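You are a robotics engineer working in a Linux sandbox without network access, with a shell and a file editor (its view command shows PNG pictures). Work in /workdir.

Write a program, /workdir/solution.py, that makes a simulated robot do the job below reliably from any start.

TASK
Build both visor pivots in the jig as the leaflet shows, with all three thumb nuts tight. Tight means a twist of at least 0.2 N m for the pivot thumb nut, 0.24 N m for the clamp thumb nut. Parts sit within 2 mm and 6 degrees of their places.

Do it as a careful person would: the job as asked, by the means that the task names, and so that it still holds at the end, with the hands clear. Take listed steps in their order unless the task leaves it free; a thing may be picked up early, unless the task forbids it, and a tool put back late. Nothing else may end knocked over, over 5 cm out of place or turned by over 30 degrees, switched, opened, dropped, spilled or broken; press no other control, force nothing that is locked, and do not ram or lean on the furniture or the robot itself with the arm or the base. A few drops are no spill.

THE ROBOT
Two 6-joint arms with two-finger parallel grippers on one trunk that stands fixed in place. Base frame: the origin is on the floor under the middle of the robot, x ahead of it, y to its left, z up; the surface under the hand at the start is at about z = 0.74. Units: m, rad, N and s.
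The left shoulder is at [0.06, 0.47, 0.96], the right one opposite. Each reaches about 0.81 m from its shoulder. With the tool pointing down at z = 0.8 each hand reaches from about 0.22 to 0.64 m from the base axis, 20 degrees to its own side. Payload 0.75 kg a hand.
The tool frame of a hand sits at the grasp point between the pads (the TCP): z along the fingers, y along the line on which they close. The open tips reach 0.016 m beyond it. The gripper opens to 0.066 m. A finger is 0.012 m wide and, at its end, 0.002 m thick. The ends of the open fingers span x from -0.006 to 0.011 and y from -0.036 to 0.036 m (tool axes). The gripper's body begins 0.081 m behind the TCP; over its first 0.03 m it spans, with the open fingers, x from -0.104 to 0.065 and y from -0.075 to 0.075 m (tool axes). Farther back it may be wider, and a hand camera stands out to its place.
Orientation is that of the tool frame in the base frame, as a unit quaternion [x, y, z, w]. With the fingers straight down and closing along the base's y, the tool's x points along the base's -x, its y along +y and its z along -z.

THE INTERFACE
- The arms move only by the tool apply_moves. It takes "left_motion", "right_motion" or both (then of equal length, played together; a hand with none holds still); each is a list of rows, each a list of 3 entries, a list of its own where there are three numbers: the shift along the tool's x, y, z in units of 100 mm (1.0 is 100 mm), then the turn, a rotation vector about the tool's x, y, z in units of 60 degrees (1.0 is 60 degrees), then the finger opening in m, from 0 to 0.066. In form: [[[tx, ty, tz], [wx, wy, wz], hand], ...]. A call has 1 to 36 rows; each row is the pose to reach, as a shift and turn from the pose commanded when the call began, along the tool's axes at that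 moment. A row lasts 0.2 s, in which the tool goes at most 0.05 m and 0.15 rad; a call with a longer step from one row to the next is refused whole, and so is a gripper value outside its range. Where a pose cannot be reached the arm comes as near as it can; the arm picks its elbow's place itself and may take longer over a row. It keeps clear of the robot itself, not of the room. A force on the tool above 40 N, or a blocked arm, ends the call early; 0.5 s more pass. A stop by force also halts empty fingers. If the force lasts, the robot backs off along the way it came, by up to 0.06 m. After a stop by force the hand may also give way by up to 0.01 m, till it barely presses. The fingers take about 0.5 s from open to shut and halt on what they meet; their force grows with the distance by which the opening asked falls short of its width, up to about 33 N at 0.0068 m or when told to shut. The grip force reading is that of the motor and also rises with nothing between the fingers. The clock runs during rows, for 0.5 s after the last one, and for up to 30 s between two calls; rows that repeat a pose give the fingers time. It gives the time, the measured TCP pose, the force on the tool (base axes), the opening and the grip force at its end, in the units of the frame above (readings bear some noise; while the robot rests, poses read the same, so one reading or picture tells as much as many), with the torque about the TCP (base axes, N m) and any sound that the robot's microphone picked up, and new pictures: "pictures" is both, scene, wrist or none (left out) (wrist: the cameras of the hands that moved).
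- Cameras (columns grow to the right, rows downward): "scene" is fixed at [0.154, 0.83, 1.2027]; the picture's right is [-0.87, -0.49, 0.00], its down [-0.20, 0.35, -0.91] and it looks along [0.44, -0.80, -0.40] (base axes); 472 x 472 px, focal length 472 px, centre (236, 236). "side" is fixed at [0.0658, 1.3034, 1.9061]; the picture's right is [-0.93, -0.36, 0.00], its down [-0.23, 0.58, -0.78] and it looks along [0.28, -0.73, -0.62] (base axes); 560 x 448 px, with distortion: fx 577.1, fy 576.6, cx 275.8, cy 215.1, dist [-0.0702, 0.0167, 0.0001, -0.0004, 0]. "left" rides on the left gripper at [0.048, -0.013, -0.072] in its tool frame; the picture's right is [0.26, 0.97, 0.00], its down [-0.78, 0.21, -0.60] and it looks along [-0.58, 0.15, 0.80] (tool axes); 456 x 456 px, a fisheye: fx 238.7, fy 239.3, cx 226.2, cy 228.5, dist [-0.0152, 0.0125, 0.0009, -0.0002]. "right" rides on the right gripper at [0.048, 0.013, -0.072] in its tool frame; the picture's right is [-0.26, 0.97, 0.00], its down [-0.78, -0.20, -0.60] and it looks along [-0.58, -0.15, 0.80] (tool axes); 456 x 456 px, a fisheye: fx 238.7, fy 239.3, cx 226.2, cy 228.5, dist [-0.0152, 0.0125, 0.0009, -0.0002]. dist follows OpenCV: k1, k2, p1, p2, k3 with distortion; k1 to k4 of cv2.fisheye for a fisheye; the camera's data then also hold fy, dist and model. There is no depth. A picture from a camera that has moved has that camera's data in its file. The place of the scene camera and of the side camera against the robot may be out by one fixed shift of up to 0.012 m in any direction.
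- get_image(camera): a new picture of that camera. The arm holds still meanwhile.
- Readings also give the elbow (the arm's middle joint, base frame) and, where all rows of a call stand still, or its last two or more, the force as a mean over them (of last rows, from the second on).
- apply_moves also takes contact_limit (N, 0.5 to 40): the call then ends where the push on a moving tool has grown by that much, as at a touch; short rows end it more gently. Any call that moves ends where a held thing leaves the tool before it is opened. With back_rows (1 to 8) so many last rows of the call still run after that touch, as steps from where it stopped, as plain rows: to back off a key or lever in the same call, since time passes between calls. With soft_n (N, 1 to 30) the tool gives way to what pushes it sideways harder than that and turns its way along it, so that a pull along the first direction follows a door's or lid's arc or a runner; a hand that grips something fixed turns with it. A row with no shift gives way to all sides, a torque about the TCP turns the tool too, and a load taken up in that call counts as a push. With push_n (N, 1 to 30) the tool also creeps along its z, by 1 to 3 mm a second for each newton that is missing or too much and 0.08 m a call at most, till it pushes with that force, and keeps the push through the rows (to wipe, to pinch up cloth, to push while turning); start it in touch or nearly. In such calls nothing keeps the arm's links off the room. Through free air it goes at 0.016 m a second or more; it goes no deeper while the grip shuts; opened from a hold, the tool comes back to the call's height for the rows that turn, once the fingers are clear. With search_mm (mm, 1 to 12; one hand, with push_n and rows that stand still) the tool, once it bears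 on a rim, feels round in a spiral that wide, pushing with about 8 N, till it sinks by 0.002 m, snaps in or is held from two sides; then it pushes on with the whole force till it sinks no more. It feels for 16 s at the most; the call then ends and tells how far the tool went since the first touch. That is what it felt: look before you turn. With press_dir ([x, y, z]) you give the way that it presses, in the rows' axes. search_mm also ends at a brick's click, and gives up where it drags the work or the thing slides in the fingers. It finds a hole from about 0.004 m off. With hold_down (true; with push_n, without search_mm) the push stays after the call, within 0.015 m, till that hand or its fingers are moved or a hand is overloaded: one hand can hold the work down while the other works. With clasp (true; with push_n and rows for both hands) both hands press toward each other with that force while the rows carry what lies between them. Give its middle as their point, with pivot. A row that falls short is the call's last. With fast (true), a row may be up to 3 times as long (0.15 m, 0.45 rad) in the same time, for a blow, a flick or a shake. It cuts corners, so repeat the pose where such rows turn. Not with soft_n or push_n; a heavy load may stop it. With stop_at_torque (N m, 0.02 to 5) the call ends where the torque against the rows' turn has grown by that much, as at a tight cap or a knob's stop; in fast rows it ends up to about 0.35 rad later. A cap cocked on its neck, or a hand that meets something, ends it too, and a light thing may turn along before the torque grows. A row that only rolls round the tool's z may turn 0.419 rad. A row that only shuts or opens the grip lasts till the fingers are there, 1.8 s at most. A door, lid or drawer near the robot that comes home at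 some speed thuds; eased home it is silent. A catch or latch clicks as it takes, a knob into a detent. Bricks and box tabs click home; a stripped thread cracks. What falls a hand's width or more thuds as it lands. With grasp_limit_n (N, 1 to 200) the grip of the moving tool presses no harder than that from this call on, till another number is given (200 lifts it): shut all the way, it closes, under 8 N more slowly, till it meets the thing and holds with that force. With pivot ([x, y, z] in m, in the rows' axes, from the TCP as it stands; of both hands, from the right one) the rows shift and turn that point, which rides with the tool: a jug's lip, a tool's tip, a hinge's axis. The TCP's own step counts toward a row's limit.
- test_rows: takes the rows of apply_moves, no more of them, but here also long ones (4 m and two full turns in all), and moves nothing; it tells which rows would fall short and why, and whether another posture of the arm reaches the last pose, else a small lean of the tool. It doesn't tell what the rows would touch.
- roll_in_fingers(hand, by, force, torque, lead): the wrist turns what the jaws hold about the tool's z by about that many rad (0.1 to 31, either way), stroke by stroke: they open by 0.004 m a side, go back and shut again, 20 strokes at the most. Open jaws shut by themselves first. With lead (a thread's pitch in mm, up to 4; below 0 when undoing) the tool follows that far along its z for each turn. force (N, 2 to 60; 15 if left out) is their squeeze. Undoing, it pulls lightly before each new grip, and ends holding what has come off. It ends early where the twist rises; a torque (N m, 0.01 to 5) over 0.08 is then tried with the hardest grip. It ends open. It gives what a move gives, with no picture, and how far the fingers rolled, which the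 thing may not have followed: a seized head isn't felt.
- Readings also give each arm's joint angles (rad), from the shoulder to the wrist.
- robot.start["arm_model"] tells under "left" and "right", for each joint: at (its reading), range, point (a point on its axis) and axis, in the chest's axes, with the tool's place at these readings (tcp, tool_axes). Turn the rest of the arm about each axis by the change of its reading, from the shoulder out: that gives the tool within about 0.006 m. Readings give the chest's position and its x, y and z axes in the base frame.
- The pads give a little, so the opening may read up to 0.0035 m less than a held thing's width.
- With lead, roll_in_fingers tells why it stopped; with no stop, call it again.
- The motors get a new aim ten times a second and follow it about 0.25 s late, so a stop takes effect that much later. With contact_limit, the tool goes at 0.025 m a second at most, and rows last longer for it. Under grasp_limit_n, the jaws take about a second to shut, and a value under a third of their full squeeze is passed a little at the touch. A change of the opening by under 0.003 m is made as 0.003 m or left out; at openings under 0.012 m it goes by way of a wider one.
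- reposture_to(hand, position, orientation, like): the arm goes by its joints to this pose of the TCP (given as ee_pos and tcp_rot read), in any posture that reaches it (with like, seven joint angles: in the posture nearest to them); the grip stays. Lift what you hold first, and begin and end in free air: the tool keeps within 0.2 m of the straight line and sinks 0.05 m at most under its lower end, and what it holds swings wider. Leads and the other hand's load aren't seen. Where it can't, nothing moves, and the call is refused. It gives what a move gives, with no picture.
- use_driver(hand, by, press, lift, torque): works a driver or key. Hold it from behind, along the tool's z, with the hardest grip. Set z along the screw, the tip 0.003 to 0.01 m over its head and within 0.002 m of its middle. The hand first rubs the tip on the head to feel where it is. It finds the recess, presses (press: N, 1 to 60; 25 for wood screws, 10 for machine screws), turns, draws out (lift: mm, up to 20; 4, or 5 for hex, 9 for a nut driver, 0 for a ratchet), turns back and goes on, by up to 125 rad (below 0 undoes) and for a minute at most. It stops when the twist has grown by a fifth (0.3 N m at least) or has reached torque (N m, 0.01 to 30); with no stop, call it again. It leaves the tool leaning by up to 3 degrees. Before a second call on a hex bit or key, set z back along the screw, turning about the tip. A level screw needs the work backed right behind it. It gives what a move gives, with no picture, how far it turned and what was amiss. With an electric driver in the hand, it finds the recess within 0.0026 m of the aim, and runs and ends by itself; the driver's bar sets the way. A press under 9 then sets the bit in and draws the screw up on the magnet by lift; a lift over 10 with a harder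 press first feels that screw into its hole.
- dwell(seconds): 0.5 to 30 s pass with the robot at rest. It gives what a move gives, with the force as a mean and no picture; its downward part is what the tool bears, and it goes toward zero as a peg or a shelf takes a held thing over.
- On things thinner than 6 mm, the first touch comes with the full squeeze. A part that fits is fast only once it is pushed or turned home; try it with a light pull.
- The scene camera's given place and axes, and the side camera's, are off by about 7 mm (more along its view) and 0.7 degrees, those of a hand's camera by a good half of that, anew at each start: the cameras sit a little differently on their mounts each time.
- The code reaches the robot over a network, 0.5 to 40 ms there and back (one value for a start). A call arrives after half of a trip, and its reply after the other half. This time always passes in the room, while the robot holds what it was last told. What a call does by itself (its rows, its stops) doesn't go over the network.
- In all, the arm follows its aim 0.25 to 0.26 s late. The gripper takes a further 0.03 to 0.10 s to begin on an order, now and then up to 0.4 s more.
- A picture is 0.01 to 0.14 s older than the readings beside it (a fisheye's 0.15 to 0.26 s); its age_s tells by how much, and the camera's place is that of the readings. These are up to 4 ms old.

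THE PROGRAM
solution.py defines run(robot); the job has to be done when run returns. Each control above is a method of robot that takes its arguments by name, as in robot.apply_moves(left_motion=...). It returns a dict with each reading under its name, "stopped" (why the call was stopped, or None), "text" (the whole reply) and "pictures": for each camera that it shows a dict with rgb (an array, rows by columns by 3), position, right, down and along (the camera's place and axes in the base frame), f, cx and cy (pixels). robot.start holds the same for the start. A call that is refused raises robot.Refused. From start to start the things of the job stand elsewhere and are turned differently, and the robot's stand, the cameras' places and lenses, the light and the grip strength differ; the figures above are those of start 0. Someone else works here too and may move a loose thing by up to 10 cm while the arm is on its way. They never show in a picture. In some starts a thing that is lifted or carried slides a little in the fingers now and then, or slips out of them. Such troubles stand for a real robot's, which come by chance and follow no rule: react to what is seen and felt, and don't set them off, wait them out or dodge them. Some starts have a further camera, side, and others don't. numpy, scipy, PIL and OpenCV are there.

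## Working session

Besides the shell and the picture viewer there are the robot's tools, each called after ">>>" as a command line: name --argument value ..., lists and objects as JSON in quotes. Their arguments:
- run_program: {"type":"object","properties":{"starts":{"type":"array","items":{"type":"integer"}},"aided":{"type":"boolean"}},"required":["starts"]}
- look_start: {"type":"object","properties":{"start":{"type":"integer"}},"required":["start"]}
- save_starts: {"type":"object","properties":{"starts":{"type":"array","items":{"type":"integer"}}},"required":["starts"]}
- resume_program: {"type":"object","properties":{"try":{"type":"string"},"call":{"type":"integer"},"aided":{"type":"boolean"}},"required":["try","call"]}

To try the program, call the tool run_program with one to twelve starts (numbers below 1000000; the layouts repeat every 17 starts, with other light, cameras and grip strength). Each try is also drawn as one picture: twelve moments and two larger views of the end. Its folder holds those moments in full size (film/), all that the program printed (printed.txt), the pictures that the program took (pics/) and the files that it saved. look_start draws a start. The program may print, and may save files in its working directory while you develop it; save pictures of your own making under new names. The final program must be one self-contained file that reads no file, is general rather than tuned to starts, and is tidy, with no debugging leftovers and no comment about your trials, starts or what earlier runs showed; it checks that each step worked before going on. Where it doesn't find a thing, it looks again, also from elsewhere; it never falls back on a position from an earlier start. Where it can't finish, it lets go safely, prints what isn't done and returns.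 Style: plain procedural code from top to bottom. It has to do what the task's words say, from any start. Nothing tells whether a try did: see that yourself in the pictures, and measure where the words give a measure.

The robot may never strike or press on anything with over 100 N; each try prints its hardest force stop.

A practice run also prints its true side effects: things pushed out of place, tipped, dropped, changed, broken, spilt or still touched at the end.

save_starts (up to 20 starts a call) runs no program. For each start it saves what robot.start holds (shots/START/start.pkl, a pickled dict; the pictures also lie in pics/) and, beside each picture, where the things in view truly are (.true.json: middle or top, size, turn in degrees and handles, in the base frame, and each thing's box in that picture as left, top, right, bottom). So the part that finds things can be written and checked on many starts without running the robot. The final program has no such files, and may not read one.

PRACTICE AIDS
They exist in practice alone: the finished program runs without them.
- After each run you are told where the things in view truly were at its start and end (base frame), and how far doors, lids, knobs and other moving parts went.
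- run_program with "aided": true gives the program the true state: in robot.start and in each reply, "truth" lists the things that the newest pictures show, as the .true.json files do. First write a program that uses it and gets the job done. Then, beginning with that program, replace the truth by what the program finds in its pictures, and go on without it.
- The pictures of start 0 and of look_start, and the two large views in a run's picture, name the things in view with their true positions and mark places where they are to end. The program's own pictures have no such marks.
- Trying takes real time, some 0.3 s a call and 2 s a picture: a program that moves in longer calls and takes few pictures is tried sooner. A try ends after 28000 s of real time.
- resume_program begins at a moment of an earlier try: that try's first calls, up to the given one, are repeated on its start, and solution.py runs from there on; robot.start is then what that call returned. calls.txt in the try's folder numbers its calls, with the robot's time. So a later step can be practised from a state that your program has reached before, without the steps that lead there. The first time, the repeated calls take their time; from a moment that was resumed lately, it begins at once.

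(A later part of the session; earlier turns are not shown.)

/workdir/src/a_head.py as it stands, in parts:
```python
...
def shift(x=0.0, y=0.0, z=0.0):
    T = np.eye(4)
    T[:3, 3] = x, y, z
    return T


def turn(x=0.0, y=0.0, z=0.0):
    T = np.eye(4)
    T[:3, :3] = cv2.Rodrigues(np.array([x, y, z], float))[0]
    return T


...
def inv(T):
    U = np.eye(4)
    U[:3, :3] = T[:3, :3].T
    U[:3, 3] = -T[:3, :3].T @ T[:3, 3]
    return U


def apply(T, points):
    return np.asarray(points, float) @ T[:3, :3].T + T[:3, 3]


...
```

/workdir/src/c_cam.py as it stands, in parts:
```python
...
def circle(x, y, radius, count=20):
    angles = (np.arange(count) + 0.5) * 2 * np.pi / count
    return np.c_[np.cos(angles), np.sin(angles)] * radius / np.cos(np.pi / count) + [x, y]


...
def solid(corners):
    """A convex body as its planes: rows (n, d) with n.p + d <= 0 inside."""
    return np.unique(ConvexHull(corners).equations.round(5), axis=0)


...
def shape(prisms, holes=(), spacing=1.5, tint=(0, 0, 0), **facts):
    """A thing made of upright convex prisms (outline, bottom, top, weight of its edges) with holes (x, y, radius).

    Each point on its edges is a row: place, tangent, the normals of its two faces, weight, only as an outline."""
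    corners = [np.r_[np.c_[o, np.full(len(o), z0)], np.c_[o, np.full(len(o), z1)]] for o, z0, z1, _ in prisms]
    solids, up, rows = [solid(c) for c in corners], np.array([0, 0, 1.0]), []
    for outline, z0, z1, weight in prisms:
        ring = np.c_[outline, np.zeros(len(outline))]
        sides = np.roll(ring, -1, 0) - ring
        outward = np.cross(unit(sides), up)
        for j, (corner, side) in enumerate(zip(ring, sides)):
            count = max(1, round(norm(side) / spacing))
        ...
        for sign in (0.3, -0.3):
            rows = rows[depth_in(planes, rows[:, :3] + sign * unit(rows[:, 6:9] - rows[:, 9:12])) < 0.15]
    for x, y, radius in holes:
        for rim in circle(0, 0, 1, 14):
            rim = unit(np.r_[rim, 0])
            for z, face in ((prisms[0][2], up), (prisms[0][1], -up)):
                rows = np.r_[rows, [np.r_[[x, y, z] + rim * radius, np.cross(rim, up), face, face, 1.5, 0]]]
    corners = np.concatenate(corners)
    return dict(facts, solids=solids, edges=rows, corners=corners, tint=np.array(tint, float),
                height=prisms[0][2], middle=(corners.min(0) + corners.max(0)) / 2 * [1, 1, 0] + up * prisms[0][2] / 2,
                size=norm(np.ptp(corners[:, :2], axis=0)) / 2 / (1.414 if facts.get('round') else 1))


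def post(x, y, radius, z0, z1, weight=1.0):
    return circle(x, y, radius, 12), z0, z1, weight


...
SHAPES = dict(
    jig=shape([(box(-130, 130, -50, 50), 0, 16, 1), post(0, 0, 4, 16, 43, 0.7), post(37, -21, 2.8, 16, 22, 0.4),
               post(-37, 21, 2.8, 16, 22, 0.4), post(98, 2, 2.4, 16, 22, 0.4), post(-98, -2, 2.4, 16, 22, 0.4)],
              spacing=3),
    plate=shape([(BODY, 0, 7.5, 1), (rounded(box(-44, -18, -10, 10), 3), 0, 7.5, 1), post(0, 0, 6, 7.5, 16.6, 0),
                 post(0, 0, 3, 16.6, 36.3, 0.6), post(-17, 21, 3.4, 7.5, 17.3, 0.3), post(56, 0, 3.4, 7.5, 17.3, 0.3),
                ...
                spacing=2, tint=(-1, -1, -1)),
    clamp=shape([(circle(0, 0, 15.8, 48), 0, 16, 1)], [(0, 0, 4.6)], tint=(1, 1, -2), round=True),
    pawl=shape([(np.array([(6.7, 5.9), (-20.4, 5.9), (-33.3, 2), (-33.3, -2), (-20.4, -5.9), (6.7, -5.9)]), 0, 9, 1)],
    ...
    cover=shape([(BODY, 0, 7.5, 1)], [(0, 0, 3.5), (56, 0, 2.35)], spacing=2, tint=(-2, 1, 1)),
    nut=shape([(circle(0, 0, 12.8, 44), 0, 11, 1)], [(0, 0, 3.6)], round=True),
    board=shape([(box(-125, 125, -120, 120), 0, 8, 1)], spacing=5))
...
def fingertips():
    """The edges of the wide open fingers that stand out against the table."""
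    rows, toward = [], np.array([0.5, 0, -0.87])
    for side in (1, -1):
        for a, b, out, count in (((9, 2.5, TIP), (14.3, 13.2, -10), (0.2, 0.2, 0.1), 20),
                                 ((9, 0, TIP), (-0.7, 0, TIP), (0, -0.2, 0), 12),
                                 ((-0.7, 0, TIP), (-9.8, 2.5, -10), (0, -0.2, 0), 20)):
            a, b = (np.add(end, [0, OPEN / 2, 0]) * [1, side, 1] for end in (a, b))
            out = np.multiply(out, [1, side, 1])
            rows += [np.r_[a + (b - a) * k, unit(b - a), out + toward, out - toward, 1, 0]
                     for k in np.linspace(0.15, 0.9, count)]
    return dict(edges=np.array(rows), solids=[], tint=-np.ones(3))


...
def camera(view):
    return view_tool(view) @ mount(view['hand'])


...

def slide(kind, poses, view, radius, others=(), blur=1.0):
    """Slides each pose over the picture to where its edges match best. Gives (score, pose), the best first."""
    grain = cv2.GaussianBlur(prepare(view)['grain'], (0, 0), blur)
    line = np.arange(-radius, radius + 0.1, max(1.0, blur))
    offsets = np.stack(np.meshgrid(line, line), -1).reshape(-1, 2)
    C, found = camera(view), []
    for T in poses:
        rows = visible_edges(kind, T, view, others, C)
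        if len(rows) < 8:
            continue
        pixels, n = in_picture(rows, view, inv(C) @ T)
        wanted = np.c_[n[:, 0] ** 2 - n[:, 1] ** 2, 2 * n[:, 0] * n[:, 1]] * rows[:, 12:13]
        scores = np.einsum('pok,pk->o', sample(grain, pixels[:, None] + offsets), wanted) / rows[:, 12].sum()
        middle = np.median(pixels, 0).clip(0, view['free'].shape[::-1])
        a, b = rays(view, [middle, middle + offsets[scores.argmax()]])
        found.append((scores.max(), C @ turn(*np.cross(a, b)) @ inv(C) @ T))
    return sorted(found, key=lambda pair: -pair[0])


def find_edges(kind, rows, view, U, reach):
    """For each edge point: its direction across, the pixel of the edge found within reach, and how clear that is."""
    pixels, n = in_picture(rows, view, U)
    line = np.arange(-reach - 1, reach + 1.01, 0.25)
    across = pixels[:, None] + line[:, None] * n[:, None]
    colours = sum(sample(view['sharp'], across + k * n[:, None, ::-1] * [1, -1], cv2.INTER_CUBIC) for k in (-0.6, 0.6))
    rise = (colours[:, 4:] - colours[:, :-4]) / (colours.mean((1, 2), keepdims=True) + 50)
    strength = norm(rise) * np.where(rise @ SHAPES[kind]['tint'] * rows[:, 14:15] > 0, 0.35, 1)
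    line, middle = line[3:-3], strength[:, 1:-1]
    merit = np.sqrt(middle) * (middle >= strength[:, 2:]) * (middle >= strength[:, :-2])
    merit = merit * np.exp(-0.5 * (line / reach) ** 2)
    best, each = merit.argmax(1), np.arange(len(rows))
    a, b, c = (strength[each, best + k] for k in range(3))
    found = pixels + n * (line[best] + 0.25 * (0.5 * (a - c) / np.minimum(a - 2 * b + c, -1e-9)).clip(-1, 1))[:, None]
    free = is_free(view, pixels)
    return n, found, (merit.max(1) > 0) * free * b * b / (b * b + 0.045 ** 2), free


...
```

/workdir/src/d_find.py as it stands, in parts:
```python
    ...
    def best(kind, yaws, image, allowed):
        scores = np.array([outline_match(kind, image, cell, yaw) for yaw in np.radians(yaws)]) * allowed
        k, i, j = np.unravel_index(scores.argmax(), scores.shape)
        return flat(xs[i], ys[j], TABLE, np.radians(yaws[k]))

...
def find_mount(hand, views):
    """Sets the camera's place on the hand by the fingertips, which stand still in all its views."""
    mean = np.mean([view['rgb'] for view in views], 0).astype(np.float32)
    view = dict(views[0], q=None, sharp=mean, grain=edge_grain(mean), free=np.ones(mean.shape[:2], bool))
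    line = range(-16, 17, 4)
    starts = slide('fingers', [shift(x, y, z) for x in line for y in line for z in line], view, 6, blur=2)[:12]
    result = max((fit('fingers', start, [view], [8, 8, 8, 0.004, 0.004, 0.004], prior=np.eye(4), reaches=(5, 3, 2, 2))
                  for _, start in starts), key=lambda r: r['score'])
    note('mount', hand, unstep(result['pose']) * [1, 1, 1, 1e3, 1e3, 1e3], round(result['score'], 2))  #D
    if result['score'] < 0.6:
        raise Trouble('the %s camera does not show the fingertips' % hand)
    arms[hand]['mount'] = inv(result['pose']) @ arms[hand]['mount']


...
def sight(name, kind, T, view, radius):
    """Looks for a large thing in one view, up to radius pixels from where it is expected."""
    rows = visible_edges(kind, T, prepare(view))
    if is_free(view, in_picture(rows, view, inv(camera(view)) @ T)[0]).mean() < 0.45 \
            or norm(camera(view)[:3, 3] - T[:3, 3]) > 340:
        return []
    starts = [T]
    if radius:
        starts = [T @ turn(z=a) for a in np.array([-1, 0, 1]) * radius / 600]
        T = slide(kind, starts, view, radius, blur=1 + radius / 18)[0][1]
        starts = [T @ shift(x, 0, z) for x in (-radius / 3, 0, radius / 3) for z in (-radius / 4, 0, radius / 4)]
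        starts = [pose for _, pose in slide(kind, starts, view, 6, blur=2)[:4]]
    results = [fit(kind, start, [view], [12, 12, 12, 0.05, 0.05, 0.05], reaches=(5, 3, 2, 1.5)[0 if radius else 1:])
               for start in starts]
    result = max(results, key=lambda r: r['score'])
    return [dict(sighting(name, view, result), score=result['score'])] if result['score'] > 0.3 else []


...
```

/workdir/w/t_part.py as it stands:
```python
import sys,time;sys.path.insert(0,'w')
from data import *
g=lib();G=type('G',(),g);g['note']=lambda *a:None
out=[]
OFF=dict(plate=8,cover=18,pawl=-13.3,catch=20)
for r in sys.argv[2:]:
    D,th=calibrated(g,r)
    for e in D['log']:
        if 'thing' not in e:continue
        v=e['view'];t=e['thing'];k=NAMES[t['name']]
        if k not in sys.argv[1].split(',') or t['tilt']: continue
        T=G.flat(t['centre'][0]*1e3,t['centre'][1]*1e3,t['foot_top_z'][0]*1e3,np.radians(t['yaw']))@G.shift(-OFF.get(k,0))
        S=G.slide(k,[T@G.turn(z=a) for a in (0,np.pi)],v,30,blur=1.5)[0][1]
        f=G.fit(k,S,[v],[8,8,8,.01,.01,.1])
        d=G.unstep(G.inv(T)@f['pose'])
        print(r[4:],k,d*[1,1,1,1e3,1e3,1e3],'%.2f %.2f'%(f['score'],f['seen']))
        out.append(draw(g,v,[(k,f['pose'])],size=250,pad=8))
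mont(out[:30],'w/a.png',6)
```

View /workdir/w/a.png

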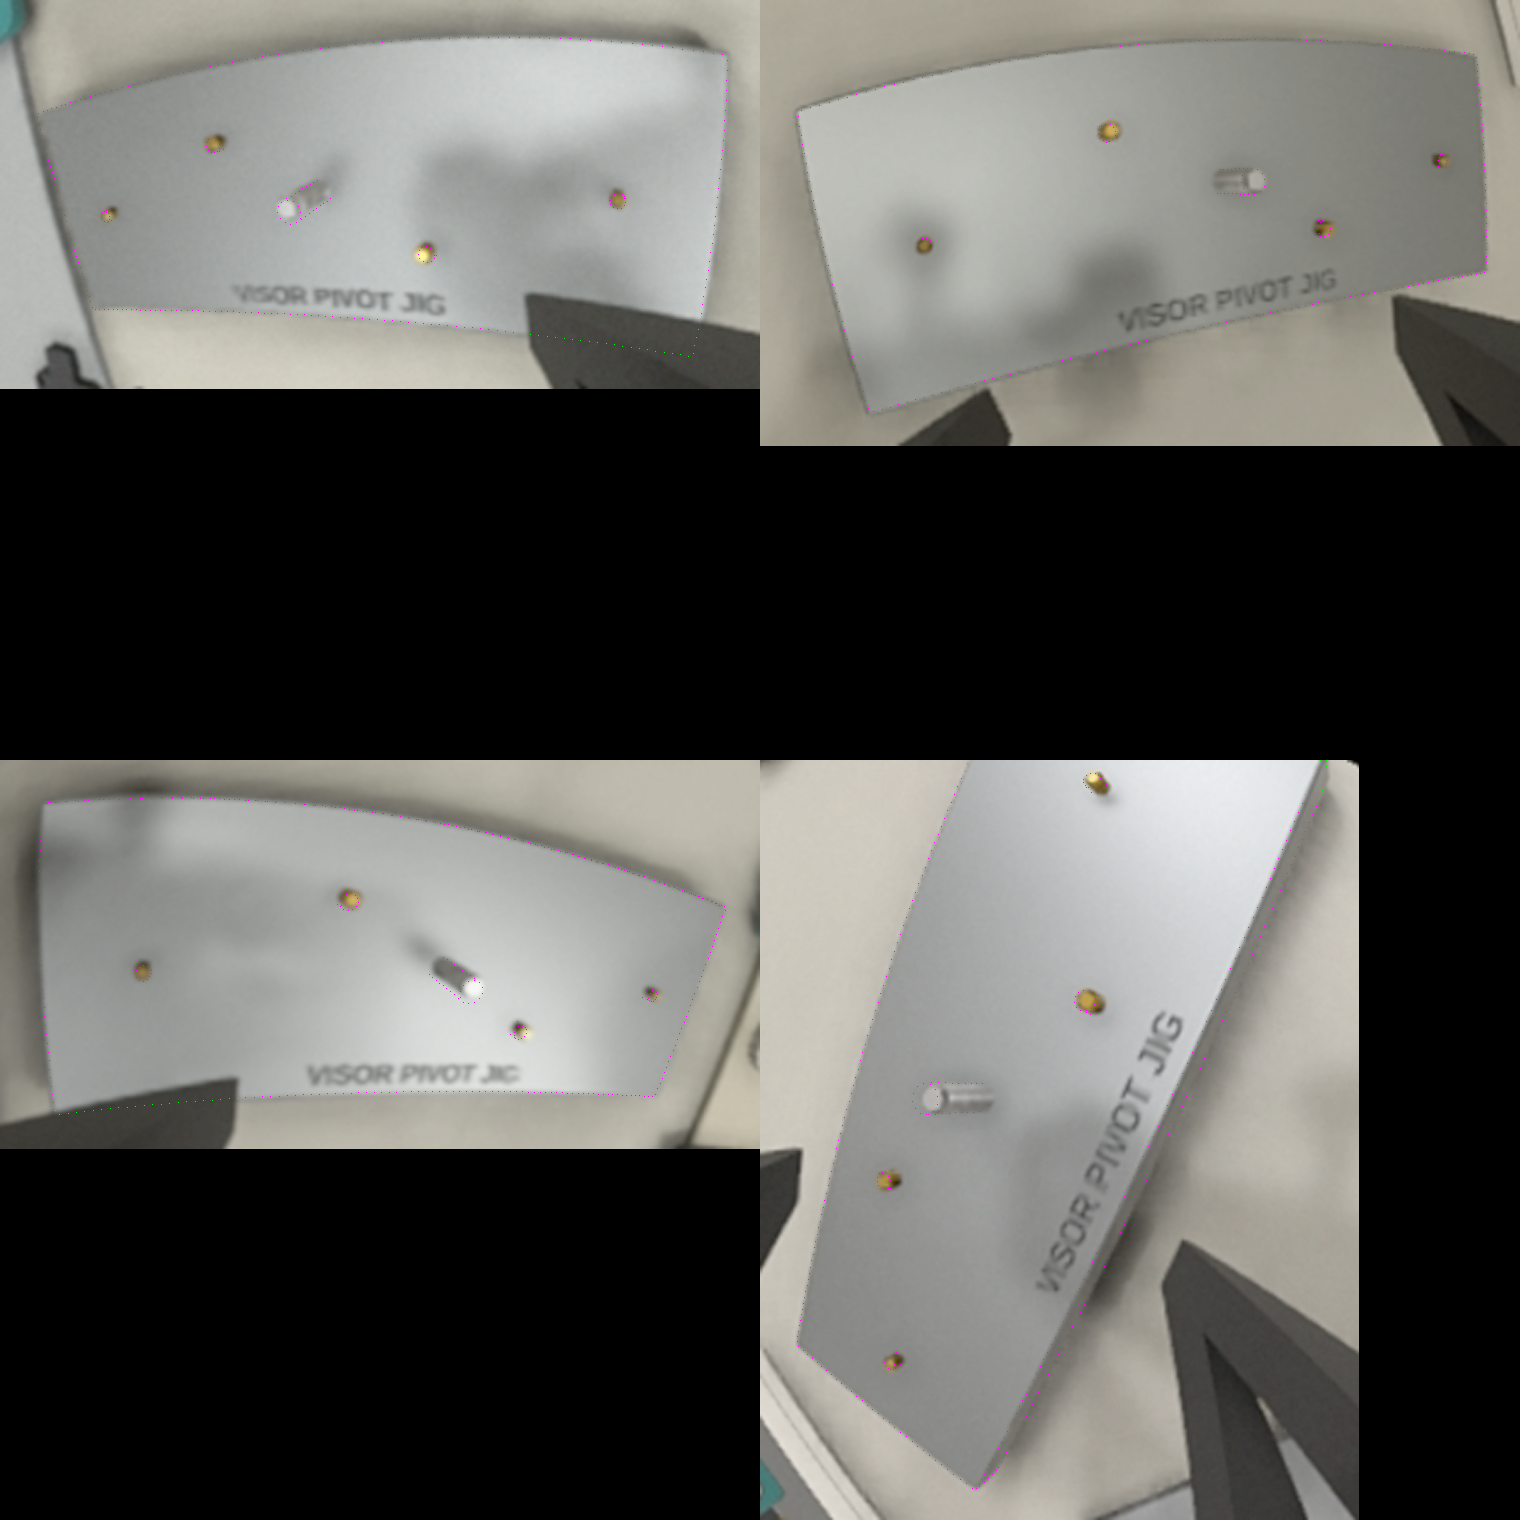

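```bash
cd /workdir && export OMP_NUM_THREADS=1 OPENBLAS_NUM_THREADS=1 && sed -i "s/k=NAMES\[t\['name'\]\]/k=NAMES.get(t['name'])/; s/f=G.fit(k,S,\[v\]/S[:3,:3]=G.turn(z=G.yaw_of(S))[:3,:3];f=G.fit(k,S,[v]/; s/mont(out\[:30\],'w\/a.png',6)/mont(out[:24],'w\/a.png',6)/" w/t_part.py && python w/t_part.py plate,cover,pawl,catch,buffer,wheel,nut,clamp 008_start19 008_start21 | tail -12
```

```text
start21 buffer [  2.6  -7.1  -0.6   0.3   0.  -14.7] 0.89 1.00
start21 plate [ 2.  -7.9 -0.2  0.1 -2.8  6.9] 0.80 1.00
start21 wheel [ 1.8 -8.9 -1.9  0.5 -0.1 14.1] 0.73 1.00
start21 nut [ 2.   7.6 -9.8  0.2 -0.5  9. ] 0.84 1.00
start21 pawl [-3.1 -8.2 -0.6  1.3 -0.7 15.5] 0.81 1.00
start21 buffer [   2.6   -7.7    4.    -0.9    0.3 3139.4] 0.92 1.00
start21 pawl [ 9.6  1.8 -2.7 -1.9 -0.3  4.3] 0.84 1.00
start21 nut [-9.8  1.3 -4.8  0.4  0.6 22. ] 0.61 1.00
start21 catch [-9.4 -1.1 -2.2 -0.5  2.   1.9] 0.82 1.00
start21 wheel [  -9.2   -5.    -1.4    0.2    0.6 3132.4] 0.69 1.00
start21 clamp [ 0.5  9.5 -4.2 -1.1 -1.2 13.5] 0.81 1.00
start21 cover [-0.2 10.  -0.5  0.8 -1.5  3.4] 0.91 1.00
```

View /workdir/w/a.png

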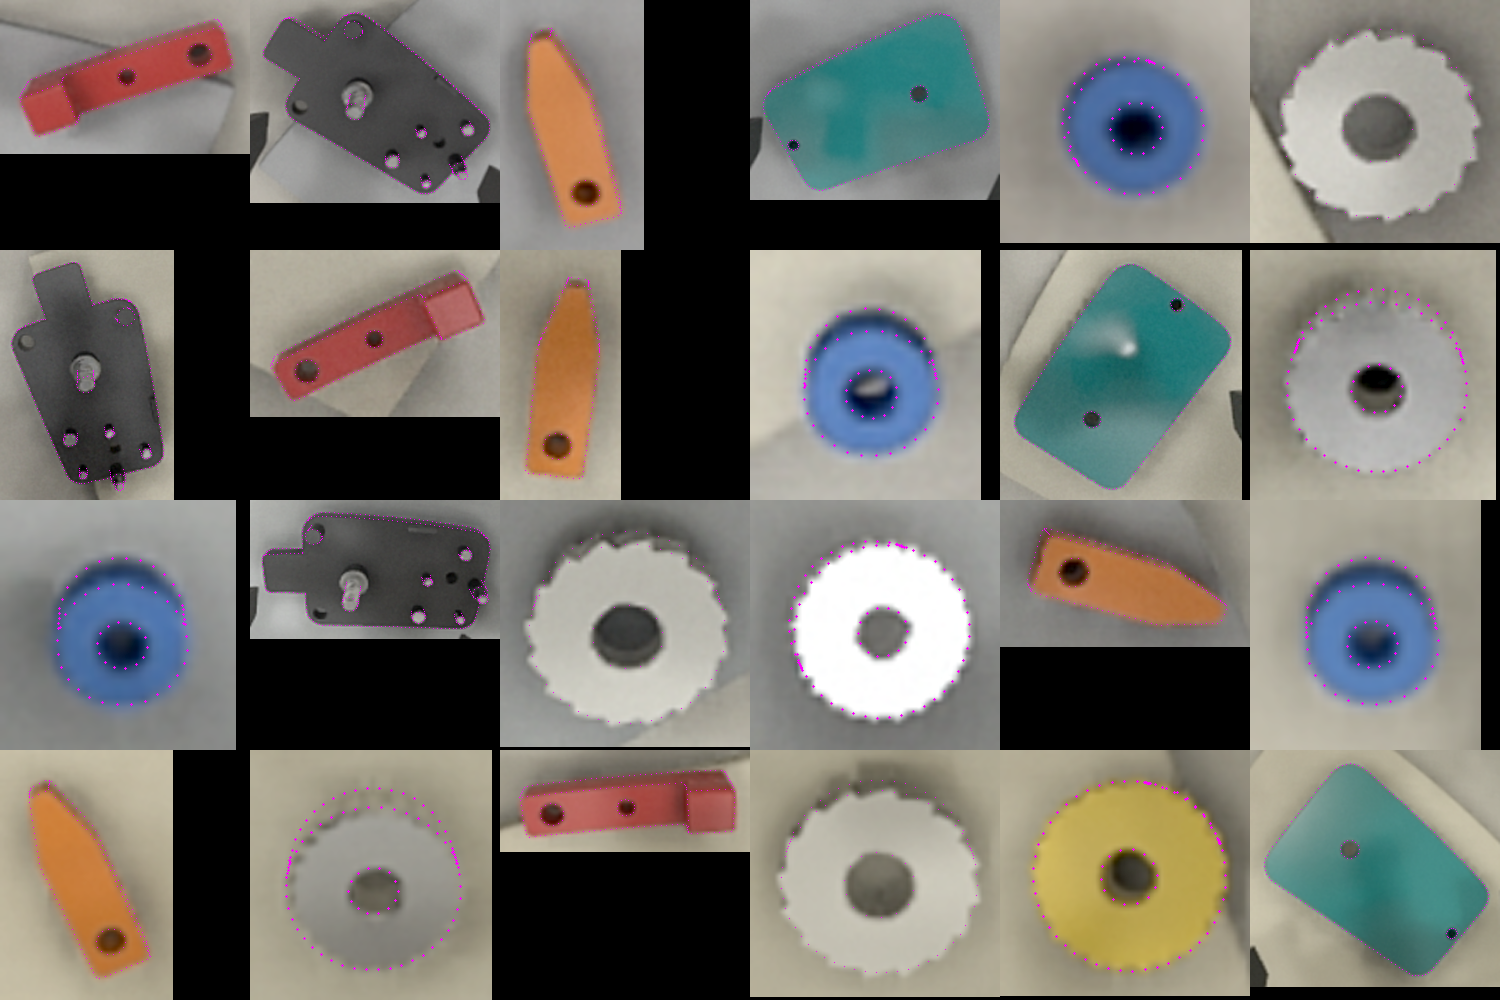

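```bash
cd /workdir && cp -r src w/src_v1 && python - <<'E'
import re
p='src/c_cam.py';s=open(p).read()
s=s.replace('''    Each point on its edges is a row: place, tangent, the normals of its two faces, weight, only as an outline."""''','''    Each point on its edges is a row: place, tangent, the normals of its two faces, weight, whether it shows only
    on the outline, and the colour by which the thing stands out."""''')
s=s.replace('''    return dict(facts, solids=solids, edges=rows, corners=corners, tint=np.array(tint, float),
''','''    return dict(facts, solids=solids, edges=np.c_[rows, np.tile(tint, (len(rows), 1))], corners=corners,
                hull=solid(corners),
''')
s=s.replace('''def post(x, y''','''def joined(things):
    """One rigid shape made of several (kind, pose)."""
    edges, solids = [], []
    for kind, T in things:
        rows = SHAPES[kind]['edges'].copy()
        rows[:, :12] = (rows[:, :12].reshape(-1, 3) @ T[:3, :3].T).reshape(-1, 12)
        rows[:, :3] += T[:3, 3]
        edges.append(rows)
        solids += [planes @ inv(T) for planes in SHAPES[kind]['solids']]
    return dict(edges=np.concatenate(edges), solids=solids)


def post(x, y''')
s=s.replace("circle(0, 0, 15.8, 48), 0, 16, 1)], [(0, 0, 4.6)]","circle(0, 0, 15.4, 48), 0, 16, 1)], [(0, 0, 4.5)]")
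s=s.replace("circle(0, 0, 12.8, 44), 0, 11, 1)], [(0, 0, 3.6)]","circle(0, 0, 12.2, 44), 0, 11, 1)], [(0, 0, 3.4)]")
s=s.replace("out + toward, out - toward, 1, 0]","out + toward, out - toward, 1, 0, -1, -1, -1]")
s=s.replace("solids=[], tint=-np.ones(3))","solids=[])")
s=s.replace("np.where(rise @ SHAPES[kind]['tint'] * rows[:, 14:15] > 0, 0.35, 1)","np.where((rise * rows[:, None, 14:17]).sum(2) * rows[:, 17:] > 0, 0.35, 1)")
s=s.replace("def find_edges(kind, rows,","def find_edges(rows,").replace("find_edges(kind, rows,","find_edges(rows,")
s=s.replace('''def slide(kind, poses, view, radius, others=(), blur=1.0):
    """Slides each pose over the picture to where its edges match best. Gives (score, pose), the best first."""''','''def slide(kind, poses, view, radius, others=(), blur=1.0, level=True):
    """Slides each pose over the picture to where its edges match best: at its own height if level, else by turning
    it about the camera. Gives (score, pose), the best first."""''')
s=s.replace('''        found.append((scores.max(), C @ turn(*np.cross(a, b)) @ inv(C) @ T))
''','''        if level:
            a, b = np.array([a, b]) @ C[:3, :3].T
            drop = apply(T, rows[:, :3])[:, 2].mean() - C[2, 3]
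            found.append((scores.max(), shift(*(b / b[2] - a / a[2]) * drop) @ T))
        else:
            found.append((scores.max(), C @ turn(*np.cross(a, b)) @ inv(C) @ T))
''')
open(p,'w').write(s)
p='src/d_find.py';s=open(p).read()
s=s.replace("view, 6, blur=2)[:12]","view, 6, blur=2, level=False)[:12]").replace("blur=1 + radius / 18)","blur=1 + radius / 18, level=False)").replace("view, 6, blur=2)[:4]","view, 6, blur=2, level=False)[:4]")
open(p,'w').write(s)
E
sed -i "s/from scipy.optimize import least_squares\n//" src/a_head.py
export OMP_NUM_THREADS=1 OPENBLAS_NUM_THREADS=1; python w/t_cal.py runs/007_start0 runs/008_start21 runs/008_start22
```

```text
007_start0 jig [-7.5 -8.   0. ] [4.5 5.1 0.1] front 282.5 L [506.9 306.5   1.6] R [ 498.6 -301.1    0.5] n 21 6 miss 3.6 7 t 2.1 4.8
       [-6.6  6.2  2.1] 0.97 [-1.   3.3  4.3] 0.98 [ 7.8 -5.9  0.  -0.2 -0.7] [ 10.9 -17.   -0.2  -0.2  -0.4]
008_start21 jig [  3.  -12.5   1. ] [10.6  1.9  0.2] front 292.5 L [508.  312.6  -1.8] R [ 500.3 -288.4    7.3] n 22 6 miss 3.6 5 t 2.3 5.7
       [-7.3  0.   1.1] 0.97 [-4.2  0.6 -4.3] 0.97 [-1.1  2.7 -0.3  0.3 -0.8] [ 5.6 -9.6 -0.  -0.1 -0.8]
008_start22 jig [-6.  7. -3.] [ 4.  -2.  -0.4] front 235.0 L [426.  243.1   1.3] R [ 443.2 -358.     0.1] n 25 9 miss 3.2 4 t 2.4 6.1
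       [ 4.3 -0.  -2.7] 0.97 [-1.8 -5.2  7.6] 0.97 [ 6.  -9.8  0.2 -0.3 -0.4] [ 18.7 -21.9   0.2   0.1  -0.8]
```

```bash
cd /workdir && tail -5 runs/008_start19/dbg.txt; head -5 runs/008_start19/calls.txt; tail -3 runs/008_start19/calls.txt; cat runs/008_start19/printed.txt | tail -20; grep -h -o "> .*" runs/00[4-6]*/dbg.txt | cut -c1-300 | sort | uniq | head -20
```

```text
[55 153s] pivot thumb nut [ 0.5 -0.3  3.1  1.7 -4.6  2.9]
[58 164s] red lead [ 0.1  0.7 -1.9  1.   6.1  1.7]
[58 164s] no view spindle thumb nut
[59 168s] [[-2.7  4.5 -0.8 -2.4 -3.6 -3.1]
 [ 3.1 41.2  9.2  2.2  3.4  3. ]]
1 0.8 s reposture_to
2 3.1 s apply_moves
3 3.8 s reposture_to
4 6.0 s apply_moves
5 7.9 s apply_moves
57 161.9 s apply_moves
58 164.0 s apply_moves
59 168.5 s apply_moves
```

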